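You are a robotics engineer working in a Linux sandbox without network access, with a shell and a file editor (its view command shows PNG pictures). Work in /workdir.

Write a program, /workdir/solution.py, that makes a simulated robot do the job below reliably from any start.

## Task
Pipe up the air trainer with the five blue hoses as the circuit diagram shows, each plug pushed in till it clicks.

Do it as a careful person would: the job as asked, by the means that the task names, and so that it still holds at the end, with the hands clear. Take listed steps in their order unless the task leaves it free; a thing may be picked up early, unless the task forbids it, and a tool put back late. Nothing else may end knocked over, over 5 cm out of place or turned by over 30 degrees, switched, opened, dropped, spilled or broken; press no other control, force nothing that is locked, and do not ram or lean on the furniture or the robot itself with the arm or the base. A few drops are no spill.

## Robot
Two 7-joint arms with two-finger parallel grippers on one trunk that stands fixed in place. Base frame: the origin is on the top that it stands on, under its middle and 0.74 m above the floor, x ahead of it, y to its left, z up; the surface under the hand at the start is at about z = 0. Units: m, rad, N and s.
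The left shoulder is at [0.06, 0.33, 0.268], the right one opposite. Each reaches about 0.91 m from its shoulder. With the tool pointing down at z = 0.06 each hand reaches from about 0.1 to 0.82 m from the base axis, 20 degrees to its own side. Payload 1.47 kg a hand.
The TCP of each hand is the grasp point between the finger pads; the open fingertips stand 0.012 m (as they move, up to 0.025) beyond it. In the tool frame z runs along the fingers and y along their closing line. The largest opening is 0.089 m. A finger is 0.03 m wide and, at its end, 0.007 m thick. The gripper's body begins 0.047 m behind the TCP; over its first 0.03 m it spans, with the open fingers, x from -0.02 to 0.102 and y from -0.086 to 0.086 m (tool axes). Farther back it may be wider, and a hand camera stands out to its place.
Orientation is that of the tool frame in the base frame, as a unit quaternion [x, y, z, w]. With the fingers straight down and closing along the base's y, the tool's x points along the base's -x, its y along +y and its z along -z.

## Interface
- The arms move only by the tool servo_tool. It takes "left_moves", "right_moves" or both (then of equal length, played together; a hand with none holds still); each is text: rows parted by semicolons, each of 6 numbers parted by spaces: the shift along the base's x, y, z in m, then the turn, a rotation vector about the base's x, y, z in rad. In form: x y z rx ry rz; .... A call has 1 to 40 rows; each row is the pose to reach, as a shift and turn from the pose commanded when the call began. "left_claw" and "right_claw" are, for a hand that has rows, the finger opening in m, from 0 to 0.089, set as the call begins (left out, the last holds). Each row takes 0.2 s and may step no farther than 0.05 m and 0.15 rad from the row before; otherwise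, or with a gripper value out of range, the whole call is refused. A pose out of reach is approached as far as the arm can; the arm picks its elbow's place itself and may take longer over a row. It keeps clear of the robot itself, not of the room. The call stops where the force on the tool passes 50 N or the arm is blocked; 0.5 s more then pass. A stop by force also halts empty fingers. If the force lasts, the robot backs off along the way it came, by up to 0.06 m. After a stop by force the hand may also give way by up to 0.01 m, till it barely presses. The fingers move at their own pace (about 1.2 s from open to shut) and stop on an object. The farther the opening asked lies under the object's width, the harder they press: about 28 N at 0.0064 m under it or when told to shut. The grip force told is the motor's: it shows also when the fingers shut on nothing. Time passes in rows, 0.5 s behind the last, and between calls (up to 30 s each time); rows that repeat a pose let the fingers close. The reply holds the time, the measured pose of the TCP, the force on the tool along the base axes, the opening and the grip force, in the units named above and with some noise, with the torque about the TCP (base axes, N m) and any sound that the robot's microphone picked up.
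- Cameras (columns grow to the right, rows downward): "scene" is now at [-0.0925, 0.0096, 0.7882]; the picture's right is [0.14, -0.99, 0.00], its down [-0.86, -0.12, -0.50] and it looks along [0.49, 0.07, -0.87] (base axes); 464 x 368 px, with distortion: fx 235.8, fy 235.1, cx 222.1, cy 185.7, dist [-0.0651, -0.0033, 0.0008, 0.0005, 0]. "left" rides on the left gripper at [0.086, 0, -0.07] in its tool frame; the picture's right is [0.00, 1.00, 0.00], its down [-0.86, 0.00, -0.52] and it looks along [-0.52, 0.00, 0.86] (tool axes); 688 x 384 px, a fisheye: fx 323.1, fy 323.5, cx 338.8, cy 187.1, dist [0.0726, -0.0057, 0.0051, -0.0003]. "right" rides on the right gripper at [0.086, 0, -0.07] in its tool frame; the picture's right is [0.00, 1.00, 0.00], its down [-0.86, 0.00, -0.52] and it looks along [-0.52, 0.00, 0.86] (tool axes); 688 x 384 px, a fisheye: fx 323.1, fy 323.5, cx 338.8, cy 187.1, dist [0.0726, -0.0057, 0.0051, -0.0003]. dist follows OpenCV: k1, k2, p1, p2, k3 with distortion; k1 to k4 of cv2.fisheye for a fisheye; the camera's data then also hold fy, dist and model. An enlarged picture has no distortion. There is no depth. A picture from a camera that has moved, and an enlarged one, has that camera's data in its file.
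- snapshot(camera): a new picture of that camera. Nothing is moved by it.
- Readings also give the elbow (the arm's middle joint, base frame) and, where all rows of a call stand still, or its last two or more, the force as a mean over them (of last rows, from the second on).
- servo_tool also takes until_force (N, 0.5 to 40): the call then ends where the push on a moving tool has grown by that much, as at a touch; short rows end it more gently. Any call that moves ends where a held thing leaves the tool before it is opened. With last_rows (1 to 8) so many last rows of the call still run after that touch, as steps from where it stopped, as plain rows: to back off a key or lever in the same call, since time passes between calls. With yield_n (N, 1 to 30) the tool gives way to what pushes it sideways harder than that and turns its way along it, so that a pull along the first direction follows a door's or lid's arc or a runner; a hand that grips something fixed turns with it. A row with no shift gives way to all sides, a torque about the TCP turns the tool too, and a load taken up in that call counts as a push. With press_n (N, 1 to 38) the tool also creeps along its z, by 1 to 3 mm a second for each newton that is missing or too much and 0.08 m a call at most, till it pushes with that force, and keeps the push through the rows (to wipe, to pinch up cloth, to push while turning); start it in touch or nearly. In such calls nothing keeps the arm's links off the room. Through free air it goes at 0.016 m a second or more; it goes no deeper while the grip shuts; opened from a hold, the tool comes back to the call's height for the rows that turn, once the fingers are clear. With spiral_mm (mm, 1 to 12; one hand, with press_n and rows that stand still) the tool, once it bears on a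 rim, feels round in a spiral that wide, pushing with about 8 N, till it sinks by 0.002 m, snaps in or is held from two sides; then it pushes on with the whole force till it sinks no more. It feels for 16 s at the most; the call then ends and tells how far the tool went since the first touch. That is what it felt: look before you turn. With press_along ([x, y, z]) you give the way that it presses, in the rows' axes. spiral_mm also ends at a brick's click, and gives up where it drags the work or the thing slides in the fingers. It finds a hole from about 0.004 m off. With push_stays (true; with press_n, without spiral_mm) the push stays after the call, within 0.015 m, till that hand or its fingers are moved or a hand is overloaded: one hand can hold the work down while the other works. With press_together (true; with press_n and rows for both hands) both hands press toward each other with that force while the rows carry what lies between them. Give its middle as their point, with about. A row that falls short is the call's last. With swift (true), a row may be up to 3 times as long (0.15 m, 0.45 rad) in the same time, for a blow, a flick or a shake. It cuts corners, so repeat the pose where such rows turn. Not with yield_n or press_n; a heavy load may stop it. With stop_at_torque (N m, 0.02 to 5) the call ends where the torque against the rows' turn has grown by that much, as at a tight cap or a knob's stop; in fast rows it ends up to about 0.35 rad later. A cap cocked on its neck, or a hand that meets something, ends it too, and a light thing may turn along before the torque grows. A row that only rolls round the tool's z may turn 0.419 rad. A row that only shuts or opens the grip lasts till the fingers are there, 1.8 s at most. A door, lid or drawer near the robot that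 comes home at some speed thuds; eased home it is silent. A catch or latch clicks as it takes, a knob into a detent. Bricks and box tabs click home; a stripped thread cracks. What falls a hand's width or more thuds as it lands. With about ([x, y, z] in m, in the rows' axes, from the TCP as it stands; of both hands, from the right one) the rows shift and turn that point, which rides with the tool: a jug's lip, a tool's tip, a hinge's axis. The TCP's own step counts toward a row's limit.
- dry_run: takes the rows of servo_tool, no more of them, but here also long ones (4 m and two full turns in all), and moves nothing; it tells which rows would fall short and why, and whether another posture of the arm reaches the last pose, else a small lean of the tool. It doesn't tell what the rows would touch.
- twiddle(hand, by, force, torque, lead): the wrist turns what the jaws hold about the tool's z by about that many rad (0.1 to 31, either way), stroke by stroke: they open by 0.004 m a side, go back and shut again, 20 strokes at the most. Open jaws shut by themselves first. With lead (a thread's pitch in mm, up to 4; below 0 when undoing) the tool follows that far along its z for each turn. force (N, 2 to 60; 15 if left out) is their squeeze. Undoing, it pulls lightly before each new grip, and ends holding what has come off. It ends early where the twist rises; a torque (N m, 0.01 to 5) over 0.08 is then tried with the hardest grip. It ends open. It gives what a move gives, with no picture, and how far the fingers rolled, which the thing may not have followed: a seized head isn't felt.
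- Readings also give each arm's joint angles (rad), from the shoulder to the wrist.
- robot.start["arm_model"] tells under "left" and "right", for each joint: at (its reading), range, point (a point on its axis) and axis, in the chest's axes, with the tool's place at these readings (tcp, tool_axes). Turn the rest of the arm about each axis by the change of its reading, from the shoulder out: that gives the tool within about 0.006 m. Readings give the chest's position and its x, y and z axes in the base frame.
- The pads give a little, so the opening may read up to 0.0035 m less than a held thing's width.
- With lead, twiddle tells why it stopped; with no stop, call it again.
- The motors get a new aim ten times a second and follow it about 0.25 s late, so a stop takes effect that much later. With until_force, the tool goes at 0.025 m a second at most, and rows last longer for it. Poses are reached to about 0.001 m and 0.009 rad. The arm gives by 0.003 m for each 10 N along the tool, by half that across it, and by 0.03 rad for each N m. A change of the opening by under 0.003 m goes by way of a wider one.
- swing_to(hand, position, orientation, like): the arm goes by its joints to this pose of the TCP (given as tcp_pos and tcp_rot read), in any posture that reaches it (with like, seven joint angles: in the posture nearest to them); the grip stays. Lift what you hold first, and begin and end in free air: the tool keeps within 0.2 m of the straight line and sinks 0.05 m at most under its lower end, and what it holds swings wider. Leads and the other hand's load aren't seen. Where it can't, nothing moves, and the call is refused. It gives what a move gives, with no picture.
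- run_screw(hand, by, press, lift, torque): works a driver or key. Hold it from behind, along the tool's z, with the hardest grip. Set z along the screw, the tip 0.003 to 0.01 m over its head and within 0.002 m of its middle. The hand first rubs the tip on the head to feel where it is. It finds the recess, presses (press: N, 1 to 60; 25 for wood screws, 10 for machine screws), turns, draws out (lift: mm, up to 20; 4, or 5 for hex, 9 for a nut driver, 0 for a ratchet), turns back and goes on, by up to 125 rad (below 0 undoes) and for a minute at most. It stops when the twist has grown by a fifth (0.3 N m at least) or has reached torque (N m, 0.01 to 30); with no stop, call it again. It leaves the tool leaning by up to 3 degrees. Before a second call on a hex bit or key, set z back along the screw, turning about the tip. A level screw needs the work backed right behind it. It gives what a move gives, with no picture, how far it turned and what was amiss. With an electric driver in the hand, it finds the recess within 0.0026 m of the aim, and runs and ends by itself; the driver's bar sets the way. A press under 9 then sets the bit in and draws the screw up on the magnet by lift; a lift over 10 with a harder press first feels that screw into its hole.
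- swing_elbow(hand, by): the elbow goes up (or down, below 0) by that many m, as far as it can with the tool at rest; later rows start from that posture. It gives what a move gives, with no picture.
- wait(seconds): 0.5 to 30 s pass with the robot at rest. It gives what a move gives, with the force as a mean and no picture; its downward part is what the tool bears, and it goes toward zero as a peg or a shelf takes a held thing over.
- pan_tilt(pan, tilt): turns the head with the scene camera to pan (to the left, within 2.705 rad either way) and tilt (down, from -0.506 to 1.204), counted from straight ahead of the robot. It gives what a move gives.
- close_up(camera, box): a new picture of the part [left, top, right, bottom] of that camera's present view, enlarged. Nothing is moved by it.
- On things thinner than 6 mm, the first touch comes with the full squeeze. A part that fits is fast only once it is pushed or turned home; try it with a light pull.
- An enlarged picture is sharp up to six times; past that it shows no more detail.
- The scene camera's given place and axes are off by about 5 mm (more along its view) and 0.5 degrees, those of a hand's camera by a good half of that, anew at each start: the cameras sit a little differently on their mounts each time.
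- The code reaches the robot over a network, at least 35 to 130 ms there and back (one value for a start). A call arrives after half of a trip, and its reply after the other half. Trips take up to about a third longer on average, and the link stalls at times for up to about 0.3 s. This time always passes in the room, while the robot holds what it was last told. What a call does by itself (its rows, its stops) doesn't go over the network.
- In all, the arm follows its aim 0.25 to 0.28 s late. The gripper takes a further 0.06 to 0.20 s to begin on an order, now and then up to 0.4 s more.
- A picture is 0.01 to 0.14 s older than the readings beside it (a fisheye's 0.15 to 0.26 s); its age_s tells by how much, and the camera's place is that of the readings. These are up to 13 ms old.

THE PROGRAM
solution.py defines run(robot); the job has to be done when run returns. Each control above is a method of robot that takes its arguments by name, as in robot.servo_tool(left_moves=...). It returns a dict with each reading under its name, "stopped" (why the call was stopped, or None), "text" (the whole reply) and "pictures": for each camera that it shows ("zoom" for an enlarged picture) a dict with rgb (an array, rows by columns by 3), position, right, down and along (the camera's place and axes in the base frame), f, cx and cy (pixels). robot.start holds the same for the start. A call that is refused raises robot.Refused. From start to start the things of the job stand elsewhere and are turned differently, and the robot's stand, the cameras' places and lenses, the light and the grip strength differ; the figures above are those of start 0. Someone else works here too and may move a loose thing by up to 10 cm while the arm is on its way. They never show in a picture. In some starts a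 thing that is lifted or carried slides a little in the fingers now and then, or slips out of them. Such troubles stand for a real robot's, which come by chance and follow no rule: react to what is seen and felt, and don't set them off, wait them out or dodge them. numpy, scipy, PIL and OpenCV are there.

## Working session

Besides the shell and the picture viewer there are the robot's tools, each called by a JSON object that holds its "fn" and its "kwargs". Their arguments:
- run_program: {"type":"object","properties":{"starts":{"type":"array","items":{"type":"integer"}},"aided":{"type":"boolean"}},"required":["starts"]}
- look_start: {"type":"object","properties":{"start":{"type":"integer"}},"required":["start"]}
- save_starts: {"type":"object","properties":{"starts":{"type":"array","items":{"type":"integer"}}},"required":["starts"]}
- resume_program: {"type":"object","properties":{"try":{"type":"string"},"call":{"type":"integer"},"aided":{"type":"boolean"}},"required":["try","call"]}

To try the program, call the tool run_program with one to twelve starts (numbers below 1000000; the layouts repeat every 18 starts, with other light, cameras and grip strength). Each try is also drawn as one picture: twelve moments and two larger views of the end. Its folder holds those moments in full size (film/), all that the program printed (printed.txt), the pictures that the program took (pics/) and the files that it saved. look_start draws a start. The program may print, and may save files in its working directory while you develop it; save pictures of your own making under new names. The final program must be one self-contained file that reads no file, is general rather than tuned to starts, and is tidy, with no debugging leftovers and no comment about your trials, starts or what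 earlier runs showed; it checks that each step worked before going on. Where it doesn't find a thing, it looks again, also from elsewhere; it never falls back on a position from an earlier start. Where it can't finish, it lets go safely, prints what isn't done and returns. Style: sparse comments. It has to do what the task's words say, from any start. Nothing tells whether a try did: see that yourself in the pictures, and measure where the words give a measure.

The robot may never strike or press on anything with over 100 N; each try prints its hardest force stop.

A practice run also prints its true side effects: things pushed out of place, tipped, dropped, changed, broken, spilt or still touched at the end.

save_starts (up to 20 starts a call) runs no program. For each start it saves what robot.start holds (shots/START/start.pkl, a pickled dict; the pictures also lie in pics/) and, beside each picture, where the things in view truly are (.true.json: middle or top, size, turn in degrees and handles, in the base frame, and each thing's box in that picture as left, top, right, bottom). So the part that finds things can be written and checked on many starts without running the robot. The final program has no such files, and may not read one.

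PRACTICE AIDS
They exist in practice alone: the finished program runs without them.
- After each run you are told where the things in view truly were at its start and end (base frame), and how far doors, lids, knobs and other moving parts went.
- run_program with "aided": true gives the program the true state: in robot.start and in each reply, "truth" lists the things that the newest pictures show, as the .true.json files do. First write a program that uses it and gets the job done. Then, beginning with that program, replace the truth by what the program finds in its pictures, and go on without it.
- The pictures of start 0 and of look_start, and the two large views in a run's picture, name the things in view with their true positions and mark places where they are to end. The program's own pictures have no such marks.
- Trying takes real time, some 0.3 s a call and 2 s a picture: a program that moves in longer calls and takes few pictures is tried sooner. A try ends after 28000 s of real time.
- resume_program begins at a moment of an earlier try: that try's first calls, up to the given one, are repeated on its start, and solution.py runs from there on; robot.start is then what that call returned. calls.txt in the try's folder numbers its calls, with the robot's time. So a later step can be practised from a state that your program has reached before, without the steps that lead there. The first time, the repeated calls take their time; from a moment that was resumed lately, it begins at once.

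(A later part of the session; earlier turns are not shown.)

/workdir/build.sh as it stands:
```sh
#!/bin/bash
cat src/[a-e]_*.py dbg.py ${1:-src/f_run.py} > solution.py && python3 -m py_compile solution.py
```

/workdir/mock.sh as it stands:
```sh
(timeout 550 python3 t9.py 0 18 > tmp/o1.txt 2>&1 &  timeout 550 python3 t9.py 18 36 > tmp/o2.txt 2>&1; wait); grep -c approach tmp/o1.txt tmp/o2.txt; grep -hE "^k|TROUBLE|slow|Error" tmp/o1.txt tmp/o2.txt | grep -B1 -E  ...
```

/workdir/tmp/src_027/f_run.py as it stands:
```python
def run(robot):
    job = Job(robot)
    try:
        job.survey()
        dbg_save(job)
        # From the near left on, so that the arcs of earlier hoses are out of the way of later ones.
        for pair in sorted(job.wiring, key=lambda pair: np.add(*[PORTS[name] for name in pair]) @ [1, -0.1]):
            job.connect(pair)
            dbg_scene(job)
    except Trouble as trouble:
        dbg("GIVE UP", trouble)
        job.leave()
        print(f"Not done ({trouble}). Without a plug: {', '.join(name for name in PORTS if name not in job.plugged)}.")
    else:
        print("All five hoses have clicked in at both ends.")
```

```bash
cd /workdir && sed -n 1,400p src/e_job.py
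```

```text
# ---------------------------------------------------------------- the job

# The plug in the tool's frame: across the fingers by its nut, or sticking out of them by its sleeve.
BY_NUT = pose(np.diag([1.0, -1, -1]), [-0.0155, 0, FINGER_END + 0.0006 - PLUG_R])
BY_SLEEVE = pose(turn([0, 0.35 - np.pi / 2, 0]) @ BY_NUT[:3, :3], [0.006, 0, FINGER_END]) @ flat_pose(0.0055, 0, 0)
FLAT = np.array([1.0, 1.0, 0.0])
EMPTY = 0.0009
TRIES, SEARCHES, ROUNDS, LONGEST = 6, 3, 24, 4500

# A hose held by its upright plug: how far aside its other end hangs, and at what height that meets the table.
# Lowered slowly, the end brushes the table and stops swinging.
HANG_ASIDE, TOUCH_Z, TOUCH_STEP = 0.025, 0.295, 0.0025
TAUT = 0.26

GENTLY = {"until_force": 6, "step": 0.004}
LEANS = (0, 0.3, -0.3, 0.55, -0.55)
FINGER_ENDS = [[x, y, FINGER_END] for x in (-0.015, 0, 0.015) for y in np.linspace(-0.016, 0.016, 5)]

# A hand's views of the trainer: the aim (ahead, outward), the camera's place from there, and the picture's top.
LOOKS = [(-0.04, 0.0, 0.15, 0.17, np.pi), (0.03, 0.06, -0.11, 0.1, np.pi), (0.02, -0.06, 0.09, 0.1, np.pi),
         (-0.05, 0.0, 0.0, 0.12, -np.pi / 2), (0.0, 0.05, 0.0, -0.02, np.pi / 2)]


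def hears(text, sound):
    return any("heard" in line and sound in line for line in text.splitlines())


def is_plug(width):
    return 0.008 < width < 0.0135


def tool_for(plug, grip):
    return plug @ inverse(grip)


def backed(tool, by):
    return shifted(tool, -by * tool[:3, 2])


def upright(point, z, camera_side, grip=BY_SLEEVE):
    """The tool that holds a plug by its sleeve, tip down, over point."""
    return tool_for(pose(axes(heading(camera_side), -UP), [point[0], point[1], z]), grip)


def pinching(tube, flip, lean):
    """The tool with the lowest edge of its fingers' ends at a frame whose x runs along a tube."""
    return (shifted(tube, UP * 0.003 * abs(lean)) @ flat_pose(0, 0, flip) @ pose(turn([0, lean, 0]), [0, 0, 0])
            @ pose(BY_NUT[:3, :3], [-0.012 * np.sign(lean), 0, FINGER_END]))


def pointing_down(point, z, camera_side):
    """The tool with its fingers' ends at height z over point."""
    return pose(axes(-UP, heading(camera_side)), [point[0], point[1], z + FINGER_END])


def corners(frame, half):
    return carry(frame, [[a * half[0], b * half[1], 0] for a in (-1, 1) for b in (-1, 1)])


def around(frame, size):
    return frame[:3, 3] + size * np.vstack([np.eye(3), -np.eye(3)])


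def fan(middle, step, count):
    return [middle + step * k for k in sorted(range(-count, count + 1), key=abs)]


class Loose:
    """A plug that lies on the table, with the course of its hose."""

    def __init__(self, tones, plug):
        self.tones, self.plug, self.course = tones, plug, tones.follow(plug)
        self.whole = abs(len(self.course) * TRACE_STEP - HOSE_LENGTH) < 0.02
        along, beside = np.arange(0.002, 0.032, 0.002), np.arange(0.0105, 0.019, 0.002)
        self.hemmed = (tones.clutter(plug, along, [*beside, *-beside])
                       or tones.clutter(plug, along, [-0.005, 0, 0.005], ["hose"]))

    def pinches(self, places):
        """(cost, tool, plug) for pinching the tube at these distances, with the plug as if the tube ran straight."""
        for place, flip, lean in itertools.product(places, (0, np.pi), LEANS):
            i = round(place / TRACE_STEP)
            if i + 2 < len(self.course):
                tube = flat_pose(*self.course[i, :2], bearing(self.course[i - 2] - self.course[i + 2]), 0.0003)
                xs = np.linspace(-1, 1, 11) * (0.008 if lean else 0.015)
                crowded = self.tones.clutter(tube, xs, [-0.014, -0.011, -0.008, 0.008, 0.011, 0.014])
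                cost = 3 * crowded + 6 * abs(lean) + (not self.whole) + 10 * abs(place - places[0])
                yield cost, pinching(tube, flip, lean), tube @ flat_pose(place + SLEEVE, 0, 0)


class Strand:
    """A hose traced in space, from unseen metres behind its loose plug on, among the points of others."""

    def __init__(self, room, course, unseen, others):
        self.room, self.course, self.unseen, self.others = room, course, unseen, others

    def pinches(self, places):
        """As for a hose on the table."""
        plugs = plug_top(port_points(self.room.board))
        for place, flip, lean in itertools.product(places, (0, np.pi), LEANS):
            i = round((place - self.unseen) / TRACE_STEP)
            if not 2 <= i < len(self.course) - 2:
                continue
            point, along = self.course[i], unit(self.course[i - 2] - self.course[i + 2])
            tube = flat_pose(*point[:2], bearing(along), point[2])
            tool = pinching(shifted(tube, -UP * 0.008), flip, lean)
            ends = carry(tool, FINGER_ENDS)
            rise = max((self.room.ground(ends) + 0.0003 - ends[:, 2]).max(), 0)
            tool = shifted(tool, UP * rise)
            off_plugs = cKDTree(plugs).query(carry(tool, HAND_BALLS[:, :3]))[0] - HAND_BALLS[:, 3]
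            if rise < 0.008 and abs(along[2]) < 0.75 and off_plugs.min() > 0.002:
                others = np.vstack([self.others, self.course[:max(i - 7, 0)], self.course[i + 8:]])
                crowded = np.all(np.abs(carry(inverse(tool), others)) < [0.018, 0.018, 0.028], axis=1).any()
                cost = 4 * crowded + 3 * abs(lean) + abs(along[2]) + 20 * abs(place - places[0])
                yield cost, tool, tube @ flat_pose(place + SLEEVE, 0, 0)


class Job:
    def __init__(self, robot):
        self.robot, self.readings, self.room = robot, robot.start, None
        self.arms = {name: Arm(self, name) for name in SIDES}
        self.arms["left"].other, self.arms["right"].other = self.arms["right"], self.arms["left"]
        self.wiring, self.ports, self.plugged = [], {}, set()
        self.strewn = {name: np.zeros((0, 3)) for name in SIDES}
        self.stock = dict.fromkeys(SIDES, 1)
        self.anchor, self.loose_end = None, None
        self.popped, self.searches = False, 0
        self.missed = []

    def call(self, tool, **arguments):
        try:
            reply = getattr(self.robot, tool)(**arguments)
        except self.robot.Refused as refusal:
            dbg("refused", tool, refusal)
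            raise Trouble(f"{tool} was refused: {refusal}") from None
        dbg_reply(self, tool, reply)
        if "left_tcp_pos" in reply:
            self.readings = reply
        self.popped |= hears(reply["text"], "pop")
        return reply

    def arm_at(self, point):
        return self.arms["left" if point[1] > self.room.board[1, 3] else "right"]

    def home(self, arm):
        y = min(0.40, self.room.left - 0.15) if arm.side > 0 else -0.42
        return pose(axes(-UP, [0, -arm.side, 0]), [0.30, y, 0.40])

    def park(self, arm):
        home = self.home(arm)
        if gap(arm.pose, home)[0] > 0.01:
            arm.travel(home, *[shifted(home, [x, y * arm.side, z]) for z in (0, 0.12) for x in (0, -0.08, 0.1)
                               for y in (0.07, 0.14)])

    # -------- looking round

    def scene_zoom(self, points):
        wide = View(self.call("snapshot", camera="scene")["pictures"]["scene"])
        uv = wide.project(points)
        box = np.clip([uv.min(0), uv.max(0)], 0, wide.rgb.shape[1::-1]).astype(int)
        return View(self.call("close_up", camera="scene", box=box.ravel().tolist())["pictures"]["zoom"])

    def see_table(self):
        self.room = Room(find_table(View(self.call("snapshot", camera="scene")["pictures"]["scene"])))

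    def survey(self):
        for arm in self.arms.values():
            here = arm.pose
            arm.go(shifted(here, [min(0.38 - here[0, 3], 0), 0, 0.40 - here[2, 3]]), claw=0.0)
        for pan, tilt in ((0.0, 1.0), (0.15, 0.85), (-0.15, 0.9), (0.0, 1.15), (0.0, 0.7)):
            self.call("pan_tilt", pan=pan, tilt=tilt)
            try:
                self.see_table()
                for arm in self.arms.values():
                    self.park(arm)
                self.see_table()
            except Trouble:
                continue
            room = self.room
            middle = (room.left + room.right) / 2
            room.board = find_board(self.scene_zoom(corners(flat_pose(0.28, middle, 0, PORT_Z), (0.22, 0.26))),
                                    (0.28, middle))
            guess = flat_pose(room.far - 0.23, middle, 0)
            diagram = read_diagram(self.scene_zoom(corners(diagram_face(guess), (0.19, 0.3))), guess)
            dbg("survey look", pan, tilt, room.board is not None, diagram is not None)
            if room.board is not None and diagram is not None:
                room.card, self.wiring = diagram
                return self.calibrate()
        raise Trouble("the trainer or its diagram is not in view")

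    def face(self, arm, spot, offset, top):
        """Brings the hand's camera to spot + offset, so that spot shows clear of the fingers; False if it cannot."""
        short = 0.2 * np.linalg.norm(offset)
        tools = [looking_from(spot + offset + heading(side) * aside, spot - heading(side) * short, heading(side))
                 for side in fan(top, 0.4, 5) for aside in (0, 0.06)]
        try:
            arm.travel(*tools, margin=0.02)
        except NoWay:
            return False
        return True

    def calibrate(self):
        """Measures the ports' places and the hand cameras' mounts together."""
        middle = self.room.board[:3, 3] + UP * PORT_Z
        sightings = []
        for higher in (0, 0.04, 0.08):
            for arm in self.arms.values():
                out = bearing(middle - arm.chain.shoulder)
                for aside, height, swing in ((0.1, 0.27, 1.7), (0.0, 0.21, 0.0), (-0.1, 0.25, -1.5)):
                    if self.face(arm, middle, np.array([0, aside * arm.side, height + higher]), out + swing * arm.side):
                        view = arm.look(corners(shifted(self.room.board, UP * PORT_Z), (0.1, 0.16)))
                        pixels = sight_ports(view, self.room.board)
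                        sightings += [(arm.name, arm.pose, view.picture, pixels)] * (len(pixels) > 2)
                self.park(arm)
            if all(sum(sighting[0] == name for sighting in sightings) > 1 for name in SIDES):
                board, mounts, miss = fit_survey(sightings, self.room.board)
                dbg("survey", [len(s[3]) for s in sightings], board[:2, 3], bearing(board[:3, 0]), miss)
                if miss < 1:
                    self.room.board, self.ports = board, dict(zip(PORTS, port_points(board)))
                    for name, mount in mounts.items():
                        self.arms[name].mount = mount
                    return
        raise Trouble("the ports could not be measured")

    def inspect(self):
        """Looks the trainer over with both hands, and notes the plugs that have come out."""
        views = []
        for arm in self.arms.values():
            self.park(arm.other)
            for x, out, ahead, aside, top in LOOKS:
                spot = self.room.board[:3, 3] + [x, out * arm.side, 0.07]
                if self.face(arm, spot, np.array([ahead, aside * arm.side, 0.35]), top * arm.side):
                    views.append(arm.look())
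        self.park(arm)
        if len(views) < 4:
            raise Trouble("the trainer could not be looked over")
        thicket = Thicket(views)
        out = {name for name in self.plugged if thicket.is_open(self.ports[name])}
        dbg_inspect(self, views, out)
        self.plugged -= out
        if any(out & set(pair) and self.plugged.isdisjoint(pair) for pair in self.wiring):
            self.searches = SEARCHES
        self.popped = False
        return thicket

    def without_finished(self):
        """The trainer's hoses, with those that are plugged in at both ends blotted out."""
        thicket = self.inspect()
        for pair in filter(self.plugged.issuperset, self.wiring):
            thicket.learn(*[self.ports[name] for name in pair])
        return thicket

    def loose_in(self, tones, spot, half):
        room = self.room
        found = [Loose(tones, plug) for plug in tones.plugs(spot, half)
                 if room.off_board(plug[:3, 3]) > 0 and room.off_edge(plug[:3, 3]) > -0.03]
        return [loose for loose in found if len(loose.course) > 5]

    def scan(self, arm, x=0.28, inward=0.22):
        """The plugs that lie on the arm's side of the table; notes where hoses take up room there."""
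        y = (self.room.left if arm.side > 0 else self.room.right) - arm.side * inward
        top = UP[[0, 2, 1]] * arm.side
        eye = np.array([x, y, 0.38])
        arm.travel(*[looking_from(eye + [dx, 0, 0], eye * FLAT + [dx, 0, 0], top) for dx in (0, 0.05, 0.1)])
        tones = Tones(arm.look())
        found = self.loose_in(tones, (x + 0.05, y), (0.4, 0.28))
        sheet = Sheet(tones.view, flat_pose(x + 0.05, y, 0, HOSE_R), (0.4, 0.26), 0.003)
        blue = sheet.points[sheet.seen & (tones.read("hose", sheet.points) > 0.7)]
        blue = blue[(self.room.off_edge(blue) > 0) & (self.room.off_board(blue) > 0.02)]
        self.strewn[arm.name] = np.vstack([blue, *[carry(loose.plug, [[-0.01, 0, 0], [TIP, 0, 0]]) for loose in found]])
        self.stock[arm.name] = len(found)
        dbg("scan", arm.name, len(blue), [(l.plug[:2, 3], round(np.degrees(bearing(l.plug[:3, 0]))), len(l.course), int(l.hemmed)) for l in found])
        return found

    def elbow_room(self, points):
        """How far points on the table lie from hoses, furniture and edges."""
        room = self.room
        hoses = cKDTree(np.vstack([[[9, 9, 9]], *self.strewn.values()])).query(points)[0]
        feet = [np.linalg.norm((points - foot) * FLAT, axis=-1) - 0.07
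                for foot in ([-0.02, 0, 0], *[arm.chain.shoulder for arm in self.arms.values()])]
        return np.min([hoses, room.off_board(points), room.off_card(points), room.off_edge(points) - 0.03, *feet], axis=0)

    def forget(self, course):
        """Frees the room of a hose that is lifted, and of its plugs."""
        plugs = [end + unit(end - inner) * far for end, inner in (course[[0, 2]], course[[-1, -3]])
                 for far in (0.02, 0.04)]
        own = cKDTree(np.vstack([course, plugs]))
        self.strewn = {name: points[own.query(points)[0] > 0.012] for name, points in self.strewn.items()}

    # -------- handling

    def reaches(self, arm, tool, margin=0.008):
        """Whether the hand can come down onto tool along its fingers."""
        return arm.posture(backed(tool, 0.08), tool, margin=margin, with_other=False) is not None

    def pickable(self, arm, plug, margin=0.008):
        return self.reaches(arm, tool_for(plug, BY_NUT), margin)

    def untried(self, tool):
        return all(gap(tool, other)[0] > 0.008 or gap(tool, other)[1] > 0.2 for other in self.missed)

    def hover(self, arm, tool, opening):
        try:
            arm.travel(backed(tool, 0.08), then=[tool])
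        except NoWay:
            self.missed.append(tool)
            raise
        arm.move(backed(tool, 0.08), claw=opening, rest=1)

    def close_on(self, arm, tool, plug, least):
        """Comes down onto a hose and grips it."""
        arm.move(backed(tool, 0.003), until_force=6, rest=2)
        if gap(arm.pose, tool)[0] < 0.006:
            arm.move(tool, until_force=6, step=0.001, rest=1)
        short = gap(arm.pose, tool)[0]
        width = arm.grip(0.0) if short < 0.005 else 0.0
        dbg("picked", width, short, carry(inverse(tool), arm.pose[:3, 3]) * 1000)
        if not least < width < 0.0135:
            self.missed.append(tool)
            raise Trouble(f"the {arm.name} fingers missed the hose")
        arm.held = inverse(tool) @ plug

    def ready(self, arm, found):
        """The one of the plugs found that lies best for a grip by its nut, or None."""
        for loose in sorted(found, key=lambda loose: (loose.hemmed, not loose.whole)):
            if self.untried(tool_for(loose.plug, BY_NUT)) and self.pickable(arm, loose.plug):
                return loose
        return None

    def pick(self, arm, loose):
        """Grips a plug by its nut; False if a close look shows it gone or hemmed in."""
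        tool = tool_for(loose.plug, BY_NUT)
        self.hover(arm, tool, 0.024)
        seen = [near for near in self.loose_in(Tones(arm.look(around(loose.plug, 0.07))), tool[:3, 3], (0.05, 0.05))
                if gap(near.plug, loose.plug)[0] < 0.012 and gap(near.plug, loose.plug)[1] < 0.4]
        dbg("pick", arm.name, loose.plug[:2, 3], [(n.plug[:2, 3], np.degrees(bearing(n.plug[:3, 0])), n.hemmed) for n in seen])
        if not seen or seen[0].hemmed:
            self.missed.append(tool)
            arm.move(claw=0.0)
            return False
        self.close_on(arm, tool_for(seen[0].plug, BY_NUT), seen[0].plug, 0.008)
        self.forget(loose.course)
        return True

    def pinch(self, found, places):
        """Grips the tube of one of the hoses found and lifts it a little; the arm that did, or None."""
        options = [(cost + 10 * max(arm.side * (self.room.board[1, 3] - tool[1, 3]), 0), arm, tool, plug, hose)
                   for hose in found for cost, tool, plug in hose.pinches(places) for arm in self.arms.values()]
        for cost, arm, tool, plug, hose in sorted(options, key=lambda option: option[0]):
            if self.untried(tool) and self.reaches(arm, tool, 0.003):
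                dbg("pinch", type(hose).__name__, arm.name, tool[:3, 3], tool[:3, 2], cost, gap(tool, plug)[0])
                self.park(arm.other)
                self.hover(arm, tool, 0.016)
                self.close_on(arm, tool, plug, EMPTY)
                self.forget(hose.course)
                arm.go(backed(tool, 0.05), **GENTLY)
                return arm
        return None

    def lift(self, arm, height, **pace):
        """Raises the fingers to height, and away from the table's edges."""
        room, here = self.room, arm.pose[:3, 3]
        to = np.clip(here, [0.22, room.right + 0.15, height + FINGER_END], [0.55, room.left - 0.15, 1])
        arm.glide(shifted(arm.pose, UP * min(to[2] - here[2], 0.08)), shifted(arm.pose, to - here), **pace)

    def let_go(self, arm, opening=0.03):
        """Opens the fingers and raises them; where a hose clings to the hand, slips out of it sideways."""
        arm.held = arm.leash = None
        arm.grip(opening)
        top, side = arm.pose[2, 3] + 0.12, bearing(arm.pose[:3, 0])
        for aside in (0, np.pi, np.pi / 2, -np.pi / 2, 0, None):
            if not arm.move(shifted(arm.pose, UP * (top - arm.pose[2, 3])), until_force=4)["stopped"]:
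                break
            dbg_snag(self, arm, aside)
            if aside is None:
                raise Trouble(f"a hose clings to the {arm.name} hand")
            arm.move(shifted(arm.pose, -UP * 0.005), until_force=4)
            arm.move(shifted(arm.pose, heading(side + aside) * 0.07), until_force=4)
        arm.move(shifted(arm.pose, UP * 0.04), claw=0.0)

    def lay_out(self, arm):
        """Trails a hose that the hand holds into a free lane, so that its plugs lie ready."""
        place = max(arm.overhang - SLEEVE, 0)
        hang, across = max(place, HOSE_LENGTH - place) + 0.015, place > 0.05
        over = 0.12 if self.room.off_board(arm.pose[:3, 3]) < 0.1 else 0.04
        self.lift(arm, hang + over, **GENTLY)
        room, lanes = self.room, []
        for x, out, way in itertools.product(np.arange(0.2, 0.66, 0.03), np.arange(0.24, 0.52, 0.03),
                                             np.arange(0, 2 * np.pi, np.pi / 6)):
            start = np.array([x, room.board[1, 3] + arm.side * out, 0])
            wide = heading(way + np.pi / 2) * (0.04 if across else 0.01)
            lanes.append((way, [start + heading(way) * ahead + wide * side
                                for ahead in np.linspace(-0.02, hang * 0.8, 6) for side in (-1, 0, 1)]))
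        free = self.elbow_room(np.array([lane for _, lane in lanes]))
        score = np.minimum(free[:, :6].min(1), 0.07) + 0.5 * np.minimum(free.min(1), 0.04)
        for i in np.argsort(-score)[:400]:
            way, lane = lanes[i]
            if not all(self.pickable(arm, flat_pose(*spot[:2], way + np.pi, PLUG_R), 0.02) for spot in lane[0:6:2]):
                continue
            for side in (way + np.pi / 2, way - np.pi / 2) if across else (way,):
                start = lane[1] + heading(way) * 0.02
```

```bash
cd /workdir && sed -n 400,720p src/e_job.py; cat src/f_run.py; cat t9.py; cat ed.py lg.sh
```

```text
                start = lane[1] + heading(way) * 0.02
                top, low, touch = (pointing_down(start, hang + more, side) for more in (over, 0.02, -0.03))
                end = pointing_down(start + heading(way) * hang * 0.85, 0.03, side)
                path = [touch, shifted(between(touch, end, 0.6), UP * 0.02), end]
                after = [*path, shifted(end, -UP * 0.03), shifted(end, UP * 0.12)]
                if arm.posture(top, *after, margin=0.008) is not None:
                    dbg("lane", start, np.degrees(way), score[i])
                    arm.travel(top, then=after)
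                    arm.go(low, rest=4)
                    arm.go(touch, step=TOUCH_STEP)
                    arm.go(*path[1:], step=0.02)
                    return self.set_down(arm)
        raise Trouble("there is no room to lay the hose")

    def lay_beside(self, arm):
        """Lays the end of the half-plugged hose that the hand holds beside the trainer."""
        anchor, out = self.ports[self.anchor], 0.27 - arm.overhang
        arm.leash, high = anchor + UP * 0.04, 0.09 + 0.7 * out
        rise = anchor * FLAT + UP * (high + FINGER_END) - arm.pose[:3, 3]
        if rise[2] > 0.02:
            arm.glide(shifted(arm.pose, rise * [0.6, 0.6, 1]), **GENTLY)
        for _, way, _ in itertools.chain(*[self.landings(picker, [self.anchor], [TAUT]) for picker in (arm, arm.other)]):
            side = way if arm.held[0, 0] > 0 else way + np.pi
            path = [pointing_down(anchor + heading(way) * out * share, z, side)
                    for share, z in ((0.45, high), (0.85, 0.1 + 0.3 * out), (1, 0.1))]
            with contextlib.suppress(NoWay):
                arm.travel(path[0], then=path)
                dbg("lay beside", arm.name, way, out)
                arm.go(*path, **GENTLY)
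                self.loose_end = anchor * FLAT + heading(way) * TAUT
                return self.set_down(arm)
        raise Trouble("there is no room to lay the hose's loose end")

    def set_down(self, arm):
        """Lowers the fingers to the table, or as near to the trainer as is safe, and lets go."""
        balls = carry(arm.pose, HAND_BALLS[:, :3])
        drops = [drop for drop in np.arange(arm.pose[2, 3] - FINGER_END - 0.003, 0, -0.005)
                 if self.room.clearance(balls - UP * drop, HAND_BALLS[:, 3], PLATE_Z) > 0.012]
        arm.move(shifted(arm.pose, -UP * max(drops, default=0)), until_force=4, step=0.004)
        self.let_go(arm)

    def meet(self, giver, spots, ways):
        """Brings the giver's plug to one of the spots, and the other hand behind it."""
        taker = giver.other
        for way, spot in itertools.product(ways, spots):
            plug = pose(turn(UP * way) @ turn([0, 0.52, 0]), spot)
            taken, given = tool_for(plug, BY_SLEEVE), tool_for(plug, BY_NUT)
            paths = {giver: [given, backed(given, 0.08)], taker: [backed(taken, 0.07), taken]}
            if all(arm.posture(*path, margin=0.02, with_other=False) is not None for arm, path in paths.items()):
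                with contextlib.suppress(NoWay):
                    for arm, path in paths.items():
                        arm.travel(path[0])
                    return
        raise Trouble("there is no room to pass the plug")

    def hand_over(self, giver, spots, ways):
        taker = giver.other
        self.meet(giver, spots, ways)
        for _ in range(3):
            plug = giver.pose @ BY_NUT
            taker.move(backed(tool_for(plug, BY_SLEEVE), 0.07), claw=0.03, rest=2)
            if not is_plug(giver.width):
                break
            views = [arm.look(around(plug, 0.035)) for arm in (giver, taker)]
            seen, score = fit_held(views, plug)
            dbg_held(self, "before", views, plug, seen, score)
            # The taker follows the plug only as far as leaves room for the giver's hand.
            offset = inverse(plug) @ seen
            too_deep, too_steep = max(offset[0, 3], 0), max(turn_of(offset[:3, :3])[1] - 0.1, 0)
            tool = tool_for(seen @ pose(turn([0, -too_steep, 0]), [-too_deep, 0, 0]), BY_SLEEVE)
            taker.go(backed(tool, 0.03), rest=2)
            taker.go(backed(tool, 0.002), until_force=6, rest=1)
            taker.settle_on(tool)
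            width = taker.grip(0.0)
            dbg("taken", width, carry(inverse(tool), taker.pose[:3, 3]) * 1000)
            if is_plug(width):
                taker.held, taker.leash = inverse(tool) @ seen, giver.leash
                giver.held = giver.leash = None
                giver.grip(0.03)
                giver.go(backed(giver.pose, 0.08))
                giver.move(claw=0.0)
                return self.park(giver)
            taker.grip(0.03)
        raise Trouble("the plug did not pass from hand to hand")

    def insert(self, arm, name, camera_side):
        port = self.ports[name]
        hover, home = (upright(port, z, camera_side, arm.held) for z in (PORT_Z + TIP + 0.008, SEATED_Z - 0.006))
        arm.go(hover, rest=2)
        arm.settle_on(hover)
        clicked = hears(arm.move(home, until_force=14, step=0.004)["text"], "snap")
        dbg("pushed", name, (arm.pose @ arm.held)[:3, 3] - port)
        if clicked:
            arm.move(shifted(arm.pose, -UP * 0.008), until_force=12, step=0.002)
        elif is_plug(arm.width):
            clicked = hears(arm.move(rest=3, press_n=22, spiral_mm=4, press_along=[0, 0, -1])["text"], "snap")
        dbg("insert", name, clicked, (arm.pose @ arm.held)[:3, 3] - port, arm.reading("ft_force"))
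        if not clicked:
            arm.move(shifted(arm.pose, UP * 0.03), until_force=8, step=0.004)
            place = (arm.pose @ arm.held)[:3, 3]
            if place[2] > SEATED_Z + 0.007 or np.linalg.norm((place - port)[:2]) > 0.007:
                self.searches = 1
                raise Trouble(f"the plug did not click into {name}")
        self.plugged.add(name)
        self.anchor = name if self.anchor is None else None
        self.let_go(arm, 0.024)

    def landings(self, arm, names, distances):
        """(port, way, distance) for a hose's loose end to lie beside the trainer, ready for the arm; best first."""
        options = []
        for name, way, far in itertools.product(names, arm.side * np.arange(0.4, 2.9, 0.1), distances):
            rests = min(far, TAUT)
            strip = self.ports[name] * FLAT + heading(way) * np.array([[rests - 0.03], [far], [far + 0.04]])
            free, off = self.elbow_room(strip).min(), self.room.off_board(strip[0])
            if off > 0.01:
                awkward = 0.3 * (TAUT - rests) + 0.04 * max(abs(way) - 1.7, 0)
                options.append((min(free, 0.05) + 0.2 * min(off, 0.1) - awkward, name, way, far))
        for score, name, way, far in sorted(options, key=lambda option: -option[0]):
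            spots = [self.ports[name] + heading(way + aside) * min(far, TAUT) for aside in (-0.12, 0.12)]
            if all(self.pickable(arm, flat_pose(*spot[:2], way, PLUG_R), 0.012) for spot in spots):
                dbg_landing(name, way, far, score)
                yield name, way, far

    def approach(self, arm, pair):
        """(port, camera side, path) for the arm to land a hose's loose end and bring its plug over a port."""
        for picker, count in ((arm, 1), (arm, 3), (arm.other, 3)):
            for name, way, far in itertools.islice(self.landings(picker, pair, (0.28, 0.25, 0.22, 0.19)), 12 * count):
                port = self.ports[name]
                for side in fan(way + np.pi, 0.35, count):
                    over = port + heading(way) * (far + HANG_ASIDE) + heading(side) * HANG_ASIDE
                    path = [upright(over, TOUCH_Z + more, side) for more in (0.125, 0.025, -0.03)]
                    path += [upright(port, z, side) for z in (max(0.4 - far, 0.135), SEATED_Z)]
                    if arm.posture(*path, with_other=False) is not None:
                        dbg("approach", arm.name, name, way, far, wrap(side - way - np.pi), STATE["landing"])
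                        self.loose_end = port * FLAT + heading(way) * min(far, TAUT)
                        return name, side, path
        raise Trouble("there is no room for the hose's loose end")

    def fetch(self, giver):
        """Picks up a plug of a hose on the giver's side; False if none lies there, or none within reach."""
        for _ in range(TRIES + 2):
            self.park(giver.other)
            found = self.scan(giver) or self.scan(giver, 0.5, 0.3)
            loose = self.ready(giver, found)
            if loose is None:
                arm = self.pinch(found, fan(HOSE_LENGTH / 2, TRACE_STEP, 27))
                if arm is None:
                    return False
                self.lay_out(arm)
            elif self.pick(giver, loose):
                self.stock[giver.name] -= 2
                return True
        raise Trouble("no plug came to lie ready")

    def first_end(self, pair):
        middle = np.mean([PORTS[name][1] for name in pair])
        for giver in sorted(self.arms.values(), key=lambda arm: (self.stock[arm.name] <= 0, arm.side * middle)):
            taker = giver.other
            self.park(giver)
            self.scan(taker)
            if self.fetch(giver):
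                break
        else:
            self.searches = SEARCHES
            self.missed.clear()
            raise Trouble("no loose hose lies within reach")
        self.lift(giver, HOSE_LENGTH + 0.04, step=0.03)
        name, side, path = self.approach(taker, pair)
        y = np.clip(self.room.board[1, 3] + giver.side * 0.25, -0.25, 0.25)
        spots = [[x, y - giver.side * inward, z] for z in (0.5, 0.44) for inward in (0, 0.05, 0.1) for x in (0.33, 0.38)]
        self.hand_over(giver, spots, fan(giver.side * 1.4, 0.3, 2))
        taker.travel(shifted(path[0], UP * 0.08), shifted(path[0], UP * 0.04), path[0], then=path)
        taker.go(*path[:2], rest=4)
        taker.go(path[2], step=TOUCH_STEP)
        taker.go(path[3], step=0.02)
        self.insert(taker, name, side)

    def find_loose_end(self):
        """The half-plugged hose's other end, if it lies on the table about where it is thought to."""
        if self.loose_end is None or self.room.off_board(self.loose_end) == 0:
            return None
        way, arm = bearing(self.loose_end - self.ports[self.anchor]), self.arm_at(self.loose_end)
        spot = self.loose_end - heading(way) * 0.07
        self.park(arm.other)
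        for height, top in ((0.3, way - arm.side * np.pi / 2), (0.36, np.pi)):
            if self.face(arm, spot, UP * height, top):
                found = {np.linalg.norm(loose.plug[:3, 3] - self.loose_end): loose
                         for loose in self.loose_in(Tones(arm.look()), spot, (0.25, 0.25))
                         if self.room.off_board(loose.course).min() == 0}
                dbg("loose end", list(found))
                if min(found, default=1) < 0.11:
                    return found[min(found)]
        return None

    def trace_loose_end(self):
        """The half-plugged hose's course in space."""
        thicket = self.without_finished()
        if self.anchor not in self.plugged:
            raise Trouble(f"the plug has come out of {self.anchor}")
        course = thicket.leaving(self.ports[self.anchor])
        dbg("traced", len(course), course[0], dbg_true(self, pose(np.eye(3), course[0])))
        self.loose_end = course[0] * FLAT
        return Strand(self.room, course, HOSE_LENGTH - (len(course) - 1) * TRACE_STEP, thicket.known)

    def take_loose_end(self):
        """Picks up the half-plugged hose's other plug, first laying it ready if need be; the arm that holds it."""
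        places = np.arange(0.03, 0.22, 0.01)
        for _ in range(TRIES):
            loose, strand = self.find_loose_end(), None
            if loose is None:
                strand = self.trace_loose_end()
                loose = self.find_loose_end()
            if loose is not None:
                arm = self.arm_at(loose.plug[:3, 3])
                self.park(arm.other)
                if self.ready(arm, [loose]):
                    if self.pick(arm, loose):
                        return arm
                    continue
            arm = (loose and self.pinch([loose], places[:10])) or self.pinch([strand or self.trace_loose_end()], places)
            if arm is None:
                self.missed.clear()
                raise Trouble("the hose's loose end is out of reach")
            self.lay_beside(arm)
        raise Trouble("the hose's loose end did not come to lie ready")

    def second_end(self, name):
        anchor, port = self.ports[self.anchor], self.ports[name]
        giver = self.take_loose_end()
        taker = giver.other
        way = bearing(giver.pose[:3, 3] - anchor)
        giver.go(shifted(giver.pose, UP * 0.12 - heading(way) * 0.02), step=0.03)
        giver.leash = anchor + UP * 0.04
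        spots = [anchor * FLAT + heading(way) * out + UP * 0.22 for out in (0.18, 0.14, 0.1)]
        self.hand_over(giver, spots, fan(way, 0.3, 3))
        for side in fan(bearing(self.room.board[:3, 0]), 0.3, 8):
            above, seated = (upright(port, z, side) for z in (0.19, SEATED_Z))
            if taker.posture(above, seated, margin=0.008) is not None:
                break
        else:
            raise Trouble(f"{name} is out of reach")
        taker.travel(above, then=[seated])
        self.insert(taker, name, side)

    def connect(self, pair):
        anchor = next(filter(self.plugged.__contains__, pair), None)
        if anchor != self.anchor:
            self.anchor, self.loose_end = anchor, None
        if anchor is None:
            self.first_end(pair)
        self.second_end(next(name for name in pair if name != self.anchor))

    def clear_trainer(self):
        """Searches the trainer for a hose that has fallen onto it, and takes that off."""
        self.searches -= 1
        thicket = self.without_finished()
        course = thicket.stray(self.room.board, [self.ports[name] for name in self.plugged])
        dbg("stray", None if course is None else (len(course), course[0], course[-1]))
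        if course is not None:
            self.anchor = None
            strand = Strand(self.room, course, (HOSE_LENGTH - len(course) * TRACE_STEP) / 2, thicket.known)
            arm = self.pinch([strand], fan(HOSE_LENGTH / 2, 0.01, 15))
            if arm is not None:
                self.lay_out(arm)
                self.park(arm)
        self.searches = 0

    def withdraw(self, arm):
        """Puts down what the hand holds and brings it clear."""
        if arm.held is None:
            if gap(arm.pose, self.home(arm))[0] > 0.01:
                self.let_go(arm)
        elif arm.width > EMPTY:
            with contextlib.suppress(Trouble):
                self.lay_out(arm) if self.anchor is None else self.lay_beside(arm)
        if arm.held is not None and arm.width > EMPTY:
            self.set_down(arm)
        elif arm.held is not None:
            if self.anchor is None and self.room.off_board(arm.pose[:3, 3]) < 0.2:
                self.searches = SEARCHES
            self.let_go(arm)
        self.park(arm)

    def empty_first(self):
        return sorted(self.arms.values(), key=lambda arm: arm.held is not None)

    def pipe_up(self):
        # From the near left on, so that the arcs of earlier hoses are out of the way of later ones.
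        order = sorted(self.wiring, key=lambda pair: np.add(*[PORTS[name] for name in pair]) @ [1, -0.1])
        troubled = False
        for _ in range(ROUNDS):
            try:
                for arm in self.empty_first():
                    self.withdraw(arm) if troubled else self.park(arm)
                troubled = False
                dbg_scene(self)
                if self.searches:
                    self.clear_trainer()
                elif self.popped or len(self.plugged) == len(PORTS):
                    self.inspect()
                undone = [pair for pair in order if not self.plugged.issuperset(pair)]
                if not undone:
                    return
                if self.readings["time_s"] > LONGEST:
                    break
                self.connect(min(undone, key=self.plugged.isdisjoint))
            except Trouble as trouble:
                dbg("TROUBLE", trouble)
                print(f"Trying again: {trouble}.")
                troubled = True
        raise Trouble("too many tries failed")

    def leave(self):
        for arm in self.empty_first() if self.room else ():
            with contextlib.suppress(Trouble):
                self.withdraw(arm)


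def run(robot):
    job = Job(robot)
    try:
        job.survey()
        dbg_save(job)
        job.pipe_up()
    except Trouble as trouble:
        dbg("GIVE UP", trouble)
        job.leave()
        empty = ", ".join(name for name in PORTS if name not in job.plugged)
        print(f"Not done: {trouble}. " + (f"Without a plug: {empty}." if empty else "The plugs are unchecked."))
    else:
        print("All five hoses have clicked in at both ends.")
# kinematic mock of the whole job over sampled board poses
import sys
exec(open('sim0.py').read())
STATE={}
V=int(sys.argv[3]) if len(sys.argv)>3 else 0
def dbg(*a):
    if V or a[0]=='approach': print('    ',*[np.round(x,3) if isinstance(x,(np.ndarray,float)) else x for x in a if not isinstance(x,list)])
def dbg_landing(*a): STATE['landing']=a[-1]
def dbg_held(*a): pass
def mv(self,*frames,claw=None,**o):
    if frames:
        q=self.joints
        for f in subdivide([self.pose,*frames]):
            q=self.chain.solve(f,q)
            if q is None:
                import traceback; raise Trouble('unreachable '+' '.join(f'{x.name}:{x.lineno}' for x in traceback.extract_stack()[1:-1])+str(f[:3,3].round(3))+str(self.joints.round(2)))
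        put(self,frames[-1],q)
    if claw is not None: self.job.readings[self.name+'_grip_width']=max(claw,0.012)
    return {'stopped':None,'text':'heard: snap'}
Arm.move=mv
Arm.swing=lambda self,t,q: put(self,t,q) or True
Arm.look=lambda self,points=None: None
fit_held=lambda views,plug:(plug,2)
PAIRS=[('supply P2','button valve P'),('main valve X','button valve A'),('supply P1','main valve P'),('cylinder A','main valve A'),('cylinder B','main valve B')]
class L: pass
def lo(plug):
    l=L(); l.plug=plug; l.hemmed=False; l.whole=True; return l
def fetch(self,giver):
    if self.n[giver.name]==0: return False
    self.n[giver.name]-=1; self.stock[giver.name]=2*self.n[giver.name]
    put(giver,pointing_down([0.35,self.room.board[1,3]+giver.side*0.4],0,-giver.side*1.57)); giver.grip(0); return True
Job.fetch=fetch; Job.scan=lambda self,arm:None
def fle(self):
    a=self.ports[self.anchor]*FLAT; way=bearing(self.loose_end-a)
    spot=a+heading(way)*0.19; arm=self.arms["left" if spot[1] > self.room.board[1,3] else "right"]
    self.park(arm.other)
    if not self.face(arm, spot, UP * 0.3, way - arm.side * np.pi / 2): print('TROUBLE no face')
    p=a+heading(way+rng.normal()*0.08)*0.265
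    return lo(flat_pose(*p[:2],way+rng.normal()*0.2,PLUG_R))
Job.find_loose_end=fle
def pick(self,arm,loose):
    tool=tool_for(loose.plug,BY_NUT); arm.travel(backed(tool,0.08),then=[tool]); arm.go(tool); arm.held=BY_NUT; arm.grip(0); return True
Job.pick=pick
def pinch(self,*a): raise Trouble('not pickable')
Job.pinch=pinch
for k in range(int(sys.argv[1]),int(sys.argv[2])):
    rng=np.random.default_rng(k); s=k%18
    job,th=setup(s); m=job.room; mid=(m.left+m.right)/2; m.near=m.far-0.8
    m.board=flat_pose(m.far-0.23-rng.uniform(0.13,0.22),mid+rng.uniform(-0.04,0.04),rng.choice([-1,1])*rng.uniform(0.1,0.35))
    job.ports=dict(zip(PORTS,port_points(m.board))); job.n={'left':2,'right':3}
    pts=np.array([[*c[:2],0] for t in th if t['name']=='air hose' and 'corners' in t for c in t['corners']]+[t['centre'] for t in th if t['name']=='hose plug'])
    job.strewn={'left':pts[pts[:,1]>mid],'right':pts[pts[:,1]<mid]}
    print('k',k,m.board[:2,3].round(3),round(bearing(m.board[:3,0]),2),flush=True)
    for pair in PAIRS:
        t=time.time()
        try:
            job.connect(pair)
        except Trouble as e:
            print('  TROUBLE',pair,e); job.anchor=None
        for a in job.arms.values(): put(a,job.home(a)); a.held=a.leash=None
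        if time.time()-t>5: print('  slow',round(time.time()-t))
def sub(f,a,b,n=1):
    s=open(f).read(); assert s.count(a)>=1,(f,a); open(f,'w').write(s.replace(a,b) if n==0 else s.replace(a,b,n))
def cut(f,a,b,new):
    s=open(f).read(); i=s.index(a); j=s.index(b,i) if b else len(s); open(f,'w').write(s[:i]+new+s[j:])
A,B,C,D,E,F=['src/'+n+'.py' for n in ('a_base','b_arm','c_board','d_plugs','e_job','f_run')]
#!/bin/bash
# lg.sh run : compact log
grep -vE "held hover|pushed|picked|taken|force on the tool changed|survey" runs/$1/log.txt | sed -E 's/\(\(?\[/[/g; s/(0\.[0-9]{3})[0-9]/\1/g; s/\)\)?//g; s/true rel. fit:/T/' | cut -c1-${2:-150}
```

```bash
cd /workdir && bash mock.sh; tail -5 tmp/o1.txt
```

```text
tmp/o1.txt:90
tmp/o2.txt:90
k 4 [ 0.245 -0.108] 0.12
  slow 11
1 0.25/0.0 1 0.25/0.35 6 0.28/-0.0 168 0.28/0.0 3 0.28/0.35 1 0.28/0.7
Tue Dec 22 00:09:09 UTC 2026
     approach left supply P2 0.8 0.28 0.0 0.07
     approach left main valve X 1.1 0.28 0.0 0.067
     approach left supply P1 0.9 0.28 0.0 0.07
     approach right main valve A -0.8 0.28 0.0 0.066
     approach right cylinder B -1.0 0.28 0.0 0.07
```

```bash
cd /workdir && ./build.sh exp7.py && rm -rf tmp/src_029 && cp -r src tmp/src_029
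```

```text
(no output)
```

{"fn": "run_program", "kwargs": {"starts": [36,37,38,39,40,41,42,43,44,45,46,47], "aided": true}}

```text
start 36: the program ran to its end; ended at 2132 s after 1003 calls; force stops 0; side effects: none; picture: runs/029_start36/film.png
truly, at the start (base frame, m): air hose middle [0.314, 0.615, 0.003]; hose plug middle [0.211, 0.602, 0.006], turned 87.0 degrees; hose plug middle [0.213, 0.638, 0.006], turned -93.0 degrees; air hose middle [0.413, 0.539, 0.003]; hose plug middle [0.309, 0.538, 0.006], turned 81.0 degrees; hose plug middle [0.314, 0.573, 0.006], turned -99.0 degrees; air hose middle [0.345, -0.418, 0.003]; hose plug middle [0.238, -0.42, 0.006], turned 68.0 degrees; hose plug middle [0.252, -0.387, 0.006], turned -112.0 degrees; air hose middle [0.504, -0.419, 0.003]; hose plug middle [0.419, -0.479, 0.006], turned 115.0 degrees; hose plug middle [0.404, -0.446, 0.006], turned -67.0 degrees; air hose middle [0.582, -0.277, 0.003]; hose plug middle [0.602, -0.175, 0.006], turned -21.0 degrees; hose plug middle [0.635, -0.188, 0.006], turned 159.0 degrees; circuit diagram middle [0.6, 0.107, 0.133], turned -88.0 degrees
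truly, at the end (base frame, m): air hose middle [0.314, 0.615, 0.003]; hose plug middle [0.211, 0.602, 0.006], turned 87.0 degrees; hose plug middle [0.213, 0.638, 0.006], turned -93.0 degrees; air hose middle [0.413, 0.539, 0.003]; hose plug middle [0.309, 0.538, 0.006], turned 81.0 degrees; hose plug middle [0.314, 0.573, 0.006], turned -99.0 degrees; air hose middle [0.345, -0.416, 0.003]; hose plug middle [0.238, -0.42, 0.006], turned -111.0 degrees; hose plug middle [0.252, -0.387, 0.006], turned -112.0 degrees; air hose middle [0.209, 0.237, 0.04]; hose plug middle [0.249, 0.248, 0.066], turned -148.0 degrees; hose plug middle [0.261, 0.321, 0.008], turned 33.0 degrees; air hose middle [0.582, -0.277, 0.003]; hose plug middle [0.602, -0.175, 0.006], turned -21.0 degrees; hose plug middle [0.635, -0.188, 0.006], turned 159.0 degrees
truly, parts that move: red air button slides from 0 (shut) to 3 (open) mm: -0 at the start, -0 to -0 on the way, -0 at the end
Trying again: injected.
Trying again: there is no room to lay the hose's loose end.
Trying again: there is no room to lay the hose's loose end.
Trying again: the hose's loose end is out of reach.
Trying again: the right hand has no free way to [0.18 0.25 0.12].
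Trying again: the hose's loose end is out of reach.
Trying again: the hose's loose end is out of reach.
Trying again: the hose's loose end is out of reach.
Trying again: the hose's loose end is out of reach.
Trying again: the hose's loose end is out of reach.
Trying again: the hose's loose end is out of reach.
Trying again: the hose's loose end is out of reach.
Trying again: the hose's loose end is out of reach.
Trying again: the hose's loose end is out of reach.
Trying again: the hose's loose end is out of reach.
Trying again: the hose's loose end is out of reach.
Trying again: the hose's loose end is out of reach.
Trying again: the right hand has no free way to [0.18 0.25 0.12].
Trying again: the hose's loose end is out of reach.
Trying again: the hose's loose end is out of reach.
Trying again: the hose's loose end is out of reach.
Trying again: the right hand has no free way to [0.19 0.25 0.12].
Trying again: the hose's loose end is out of reach.
Trying again: the right hand has no free way to [0.19 0.25 0.13].

start 37: the program ran to its end; ended at 3351 s after 1295 calls; force stops 0; side effects: none; picture: runs/029_start37/film.png
truly, at the start (base frame, m): air hose middle [0.349, 0.512, 0.003]; hose plug middle [0.245, 0.52, 0.006], turned 75.0 degrees; hose plug middle [0.254, 0.555, 0.006], turned -105.0 degrees; air hose middle [0.425, 0.447, 0.003]; hose plug middle [0.324, 0.424, 0.006], turned 93.0 degrees; hose plug middle [0.322, 0.461, 0.006], turned -88.0 degrees; air hose middle [0.239, -0.537, 0.007]; hose plug middle [0.135, -0.531, 0.006], turned 72.0 degrees; hose plug middle [0.146, -0.497, 0.006], turned -107.0 degrees; air hose middle [0.303, -0.553, 0.003]; hose plug middle [0.206, -0.514, 0.006], turned 57.0 degrees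; hose plug middle [0.225, -0.483, 0.006], turned -123.0 degrees; air hose middle [0.496, -0.352, 0.003]; hose plug middle [0.466, -0.252, 0.006], turned 7.0 degrees; hose plug middle [0.502, -0.248, 0.006], turned -173.0 degrees; circuit diagram middle [0.553, 0.002, 0.133], turned -92.0 degrees
truly, at the end (base frame, m): air hose middle [0.349, 0.512, 0.003]; hose plug middle [0.245, 0.52, 0.006], turned 75.0 degrees; hose plug middle [0.254, 0.555, 0.006], turned -105.0 degrees; air hose middle [0.425, 0.441, 0.003]; hose plug middle [0.323, 0.424, 0.006], turned 89.0 degrees; hose plug middle [0.322, 0.461, 0.006], turned 98.0 degrees; air hose middle [0.251, 0.163, 0.087]; hose plug middle [0.266, 0.138, 0.066], turned 41.0 degrees; hose plug middle [0.219, 0.106, 0.025], turned 110.0 degrees; air hose middle [0.183, 0.07, 0.073]; hose plug middle [0.153, 0.039, 0.066], turned -48.0 degrees; hose plug middle [0.234, 0.043, 0.066], turned -88.0 degrees; air hose middle [0.219, 0.122, 0.08]; hose plug middle [0.219, 0.154, 0.068], turned -147.0 degrees; hose plug middle [0.167, 0.082, 0.066], turned 62.0 degrees
truly, parts that move: red air button slides from 0 (shut) to 3 (open) mm: -0 at the start, -0 to -0 on the way, -0 at the end
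Trying again: injected.
Trying again: there is no room to lay the hose's loose end.
Trying again: the left hand ended 0.021 m and 0.00 rad short (stopped in row 11 (left hand): the force on the tool changed by as much as was asked; the commanded pose now lies on the row's line, as far along as the tool got).
Trying again: there is no room to lay the hose's loose end.
Trying again: there is no room to lay the hose's loose end.
Trying again: there is no room to lay the hose's loose end.
Trying again: there is no room to lay the hose's loose end.
Trying again: there is no room to lay the hose's loose end.
Trying again: there is no room to lay the hose's loose end.
Trying again: there is no room to lay the hose's loose end.
Trying again: there is no room to lay the hose's loose end.
Trying again: there is no room to lay the hose's loose end.
Trying again: there is no room to lay the hose's loose end.
Trying again: there is no room to lay the hose's loose end.
Trying again: there is no room to lay the hose's loose end.
Trying again: there is no room to lay the hose's loose end.
Trying again: the left hand ended 0.007 m and 0.00 rad short (stopped in row 15 (left hand): the force on the tool changed by as much as was asked; the commanded pose now lies on the row's line, as far along as the tool got).
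Trying again: there is no room to lay the hose's loose end.
Trying again: the hose's loose end is out of reach.
Trying again: the hose's loose end is out of reach.
Trying again: there is no room to lay the hose's loose end.
Trying again: the left hand ended 0.020 m and 0.00 rad short (stopped in row 12 (left hand): the force on the tool changed by as much as was asked; the commanded pose now lies on the row's line, as far along as the tool got).

start 38: the program ran to its end; ended at 3805 s after 1611 calls; force stops 0; side effects: none; picture: runs/029_start38/film.png
truly, at the start (base frame, m): air hose middle [0.34, 0.493, 0.003]; hose plug middle [0.234, 0.503, 0.006], turned 62.0 degrees; hose plug middle [0.251, 0.535, 0.006], turned -118.0 degrees; air hose middle [0.495, 0.386, 0.003]; hose plug middle [0.399, 0.425, 0.006], turned 58.0 degrees; hose plug middle [0.418, 0.456, 0.006], turned -129.0 degrees; air hose middle [0.272, -0.366, 0.003]; hose plug middle [0.193, -0.434, 0.006], turned 121.0 degrees; hose plug middle [0.174, -0.403, 0.006], turned -59.0 degrees; air hose middle [0.302, -0.548, 0.003]; hose plug middle [0.198, -0.55, 0.006], turned 81.0 degrees; hose plug middle [0.204, -0.514, 0.006], turned -99.0 degrees; air hose middle [0.455, -0.384, 0.003]; hose plug middle [0.498, -0.289, 0.006], turned -35.0 degrees; hose plug middle [0.528, -0.31, 0.006], turned 145.0 degrees; air trainer middle [0.316, 0.005, 0.029], turned -78.0 degrees
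truly, at the end (base frame, m): air hose middle [0.227, 0.216, 0.017]; hose plug middle [0.285, 0.243, 0.006], turned -148.0 degrees; hose plug middle [0.283, 0.191, 0.005], turned -170.0 degrees; air hose middle [0.317, 0.453, 0.011]; hose plug middle [0.364, 0.507, 0.007], turned -173.0 degrees; hose plug middle [0.351, 0.374, 0.007], turned 112.0 degrees; air hose middle [0.608, 0.357, 0.016]; hose plug middle [0.527, 0.354, 0.006], turned -127.0 degrees; hose plug middle [0.54, 0.325, 0.005], turned -129.0 degrees; air hose middle [0.324, 0.481, 0.009]; hose plug middle [0.281, 0.49, 0.009], turned 57.0 degrees; hose plug middle [0.373, 0.399, 0.008], turned -56.0 degrees; air hose middle [0.377, 0.17, 0.082]; hose plug middle [0.41, 0.089, 0.069], turned 63.0 degrees; hose plug middle [0.365, 0.157, 0.024], turned -150.0 degrees
truly, parts that move: red air button slides from 0 (shut) to 3 (open) mm: -0 at the start, -0 to -0 on the way, -0 at the end
Trying again: injected.
Trying again: the left hand ended 0.048 m and 0.01 rad short (stopped in row 4 (left hand): the force on the tool changed by as much as was asked; the commanded pose now lies on the row's line, as far along as the tool got).
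Trying again: the left hand ended 0.049 m and 0.00 rad short (stopped in row 4 (left hand): the force on the tool changed by as much as was asked; the commanded pose now lies on the row's line, as far along as the tool got).
Trying again: the right hand has no free way to [0.34 0.26 0.53].
Trying again: the right hand has no free way to [0.31 0.27 0.53].
Trying again: the right fingers missed the hose.
Trying again: the right fingers missed the hose.
Trying again: the right fingers missed the hose.
Trying again: the plug did not click into main valve X.
Trying again: the right hand has no free way to [0.31 0.27 0.53].
Trying again: the right hand has no free way to [0.31 0.27 0.53].
Trying again: the plug has come out of supply P2.
Trying again: the plug has come out of supply P2.
Trying again: the left hand ended 0.143 m and 0.00 rad short (stopped in row 11 (left hand): the force on the tool changed by as much as was asked; the commanded pose now lies on the row's line, as far along as the tool got).
Trying again: the left hand ended 0.145 m and 0.01 rad short (stopped in row 8 (left hand): the force on the tool changed by as much as was asked; the commanded pose now lies on the row's line, as far along as the tool got).
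Trying again: the left hand ended 0.006 m and 0.01 rad short (stopped in row 15 (left hand): the force on the tool changed by as much as was asked; the commanded pose now lies on the row's line, as far along as the tool got).
Trying again: there is no room to lay the hose's loose end.
Trying again: the plug has come out of supply P2.
Trying again: the left hand ended 0.076 m and 0.00 rad short (stopped in row 33 (left hand): the force on the tool changed by as much as was asked; the commanded pose now lies on the row's line, as far along as the tool got).
Trying again: the left hand ended 0.038 m and 0.01 rad short (stopped in row 5 (left hand): the held thing left the tool; the commanded pose is now the measured one).
Trying again: the left hand ended 0.126 m and 0.00 rad short (stopped in row 17 (left hand): the force on the tool changed by as much as was asked; the commanded pose now lies on the row's line, as far along as the tool got).

start 39: the program ran to its end; ended at 2079 s after 964 calls; force stops 0; side effects: none; picture: runs/029_start39/film.png
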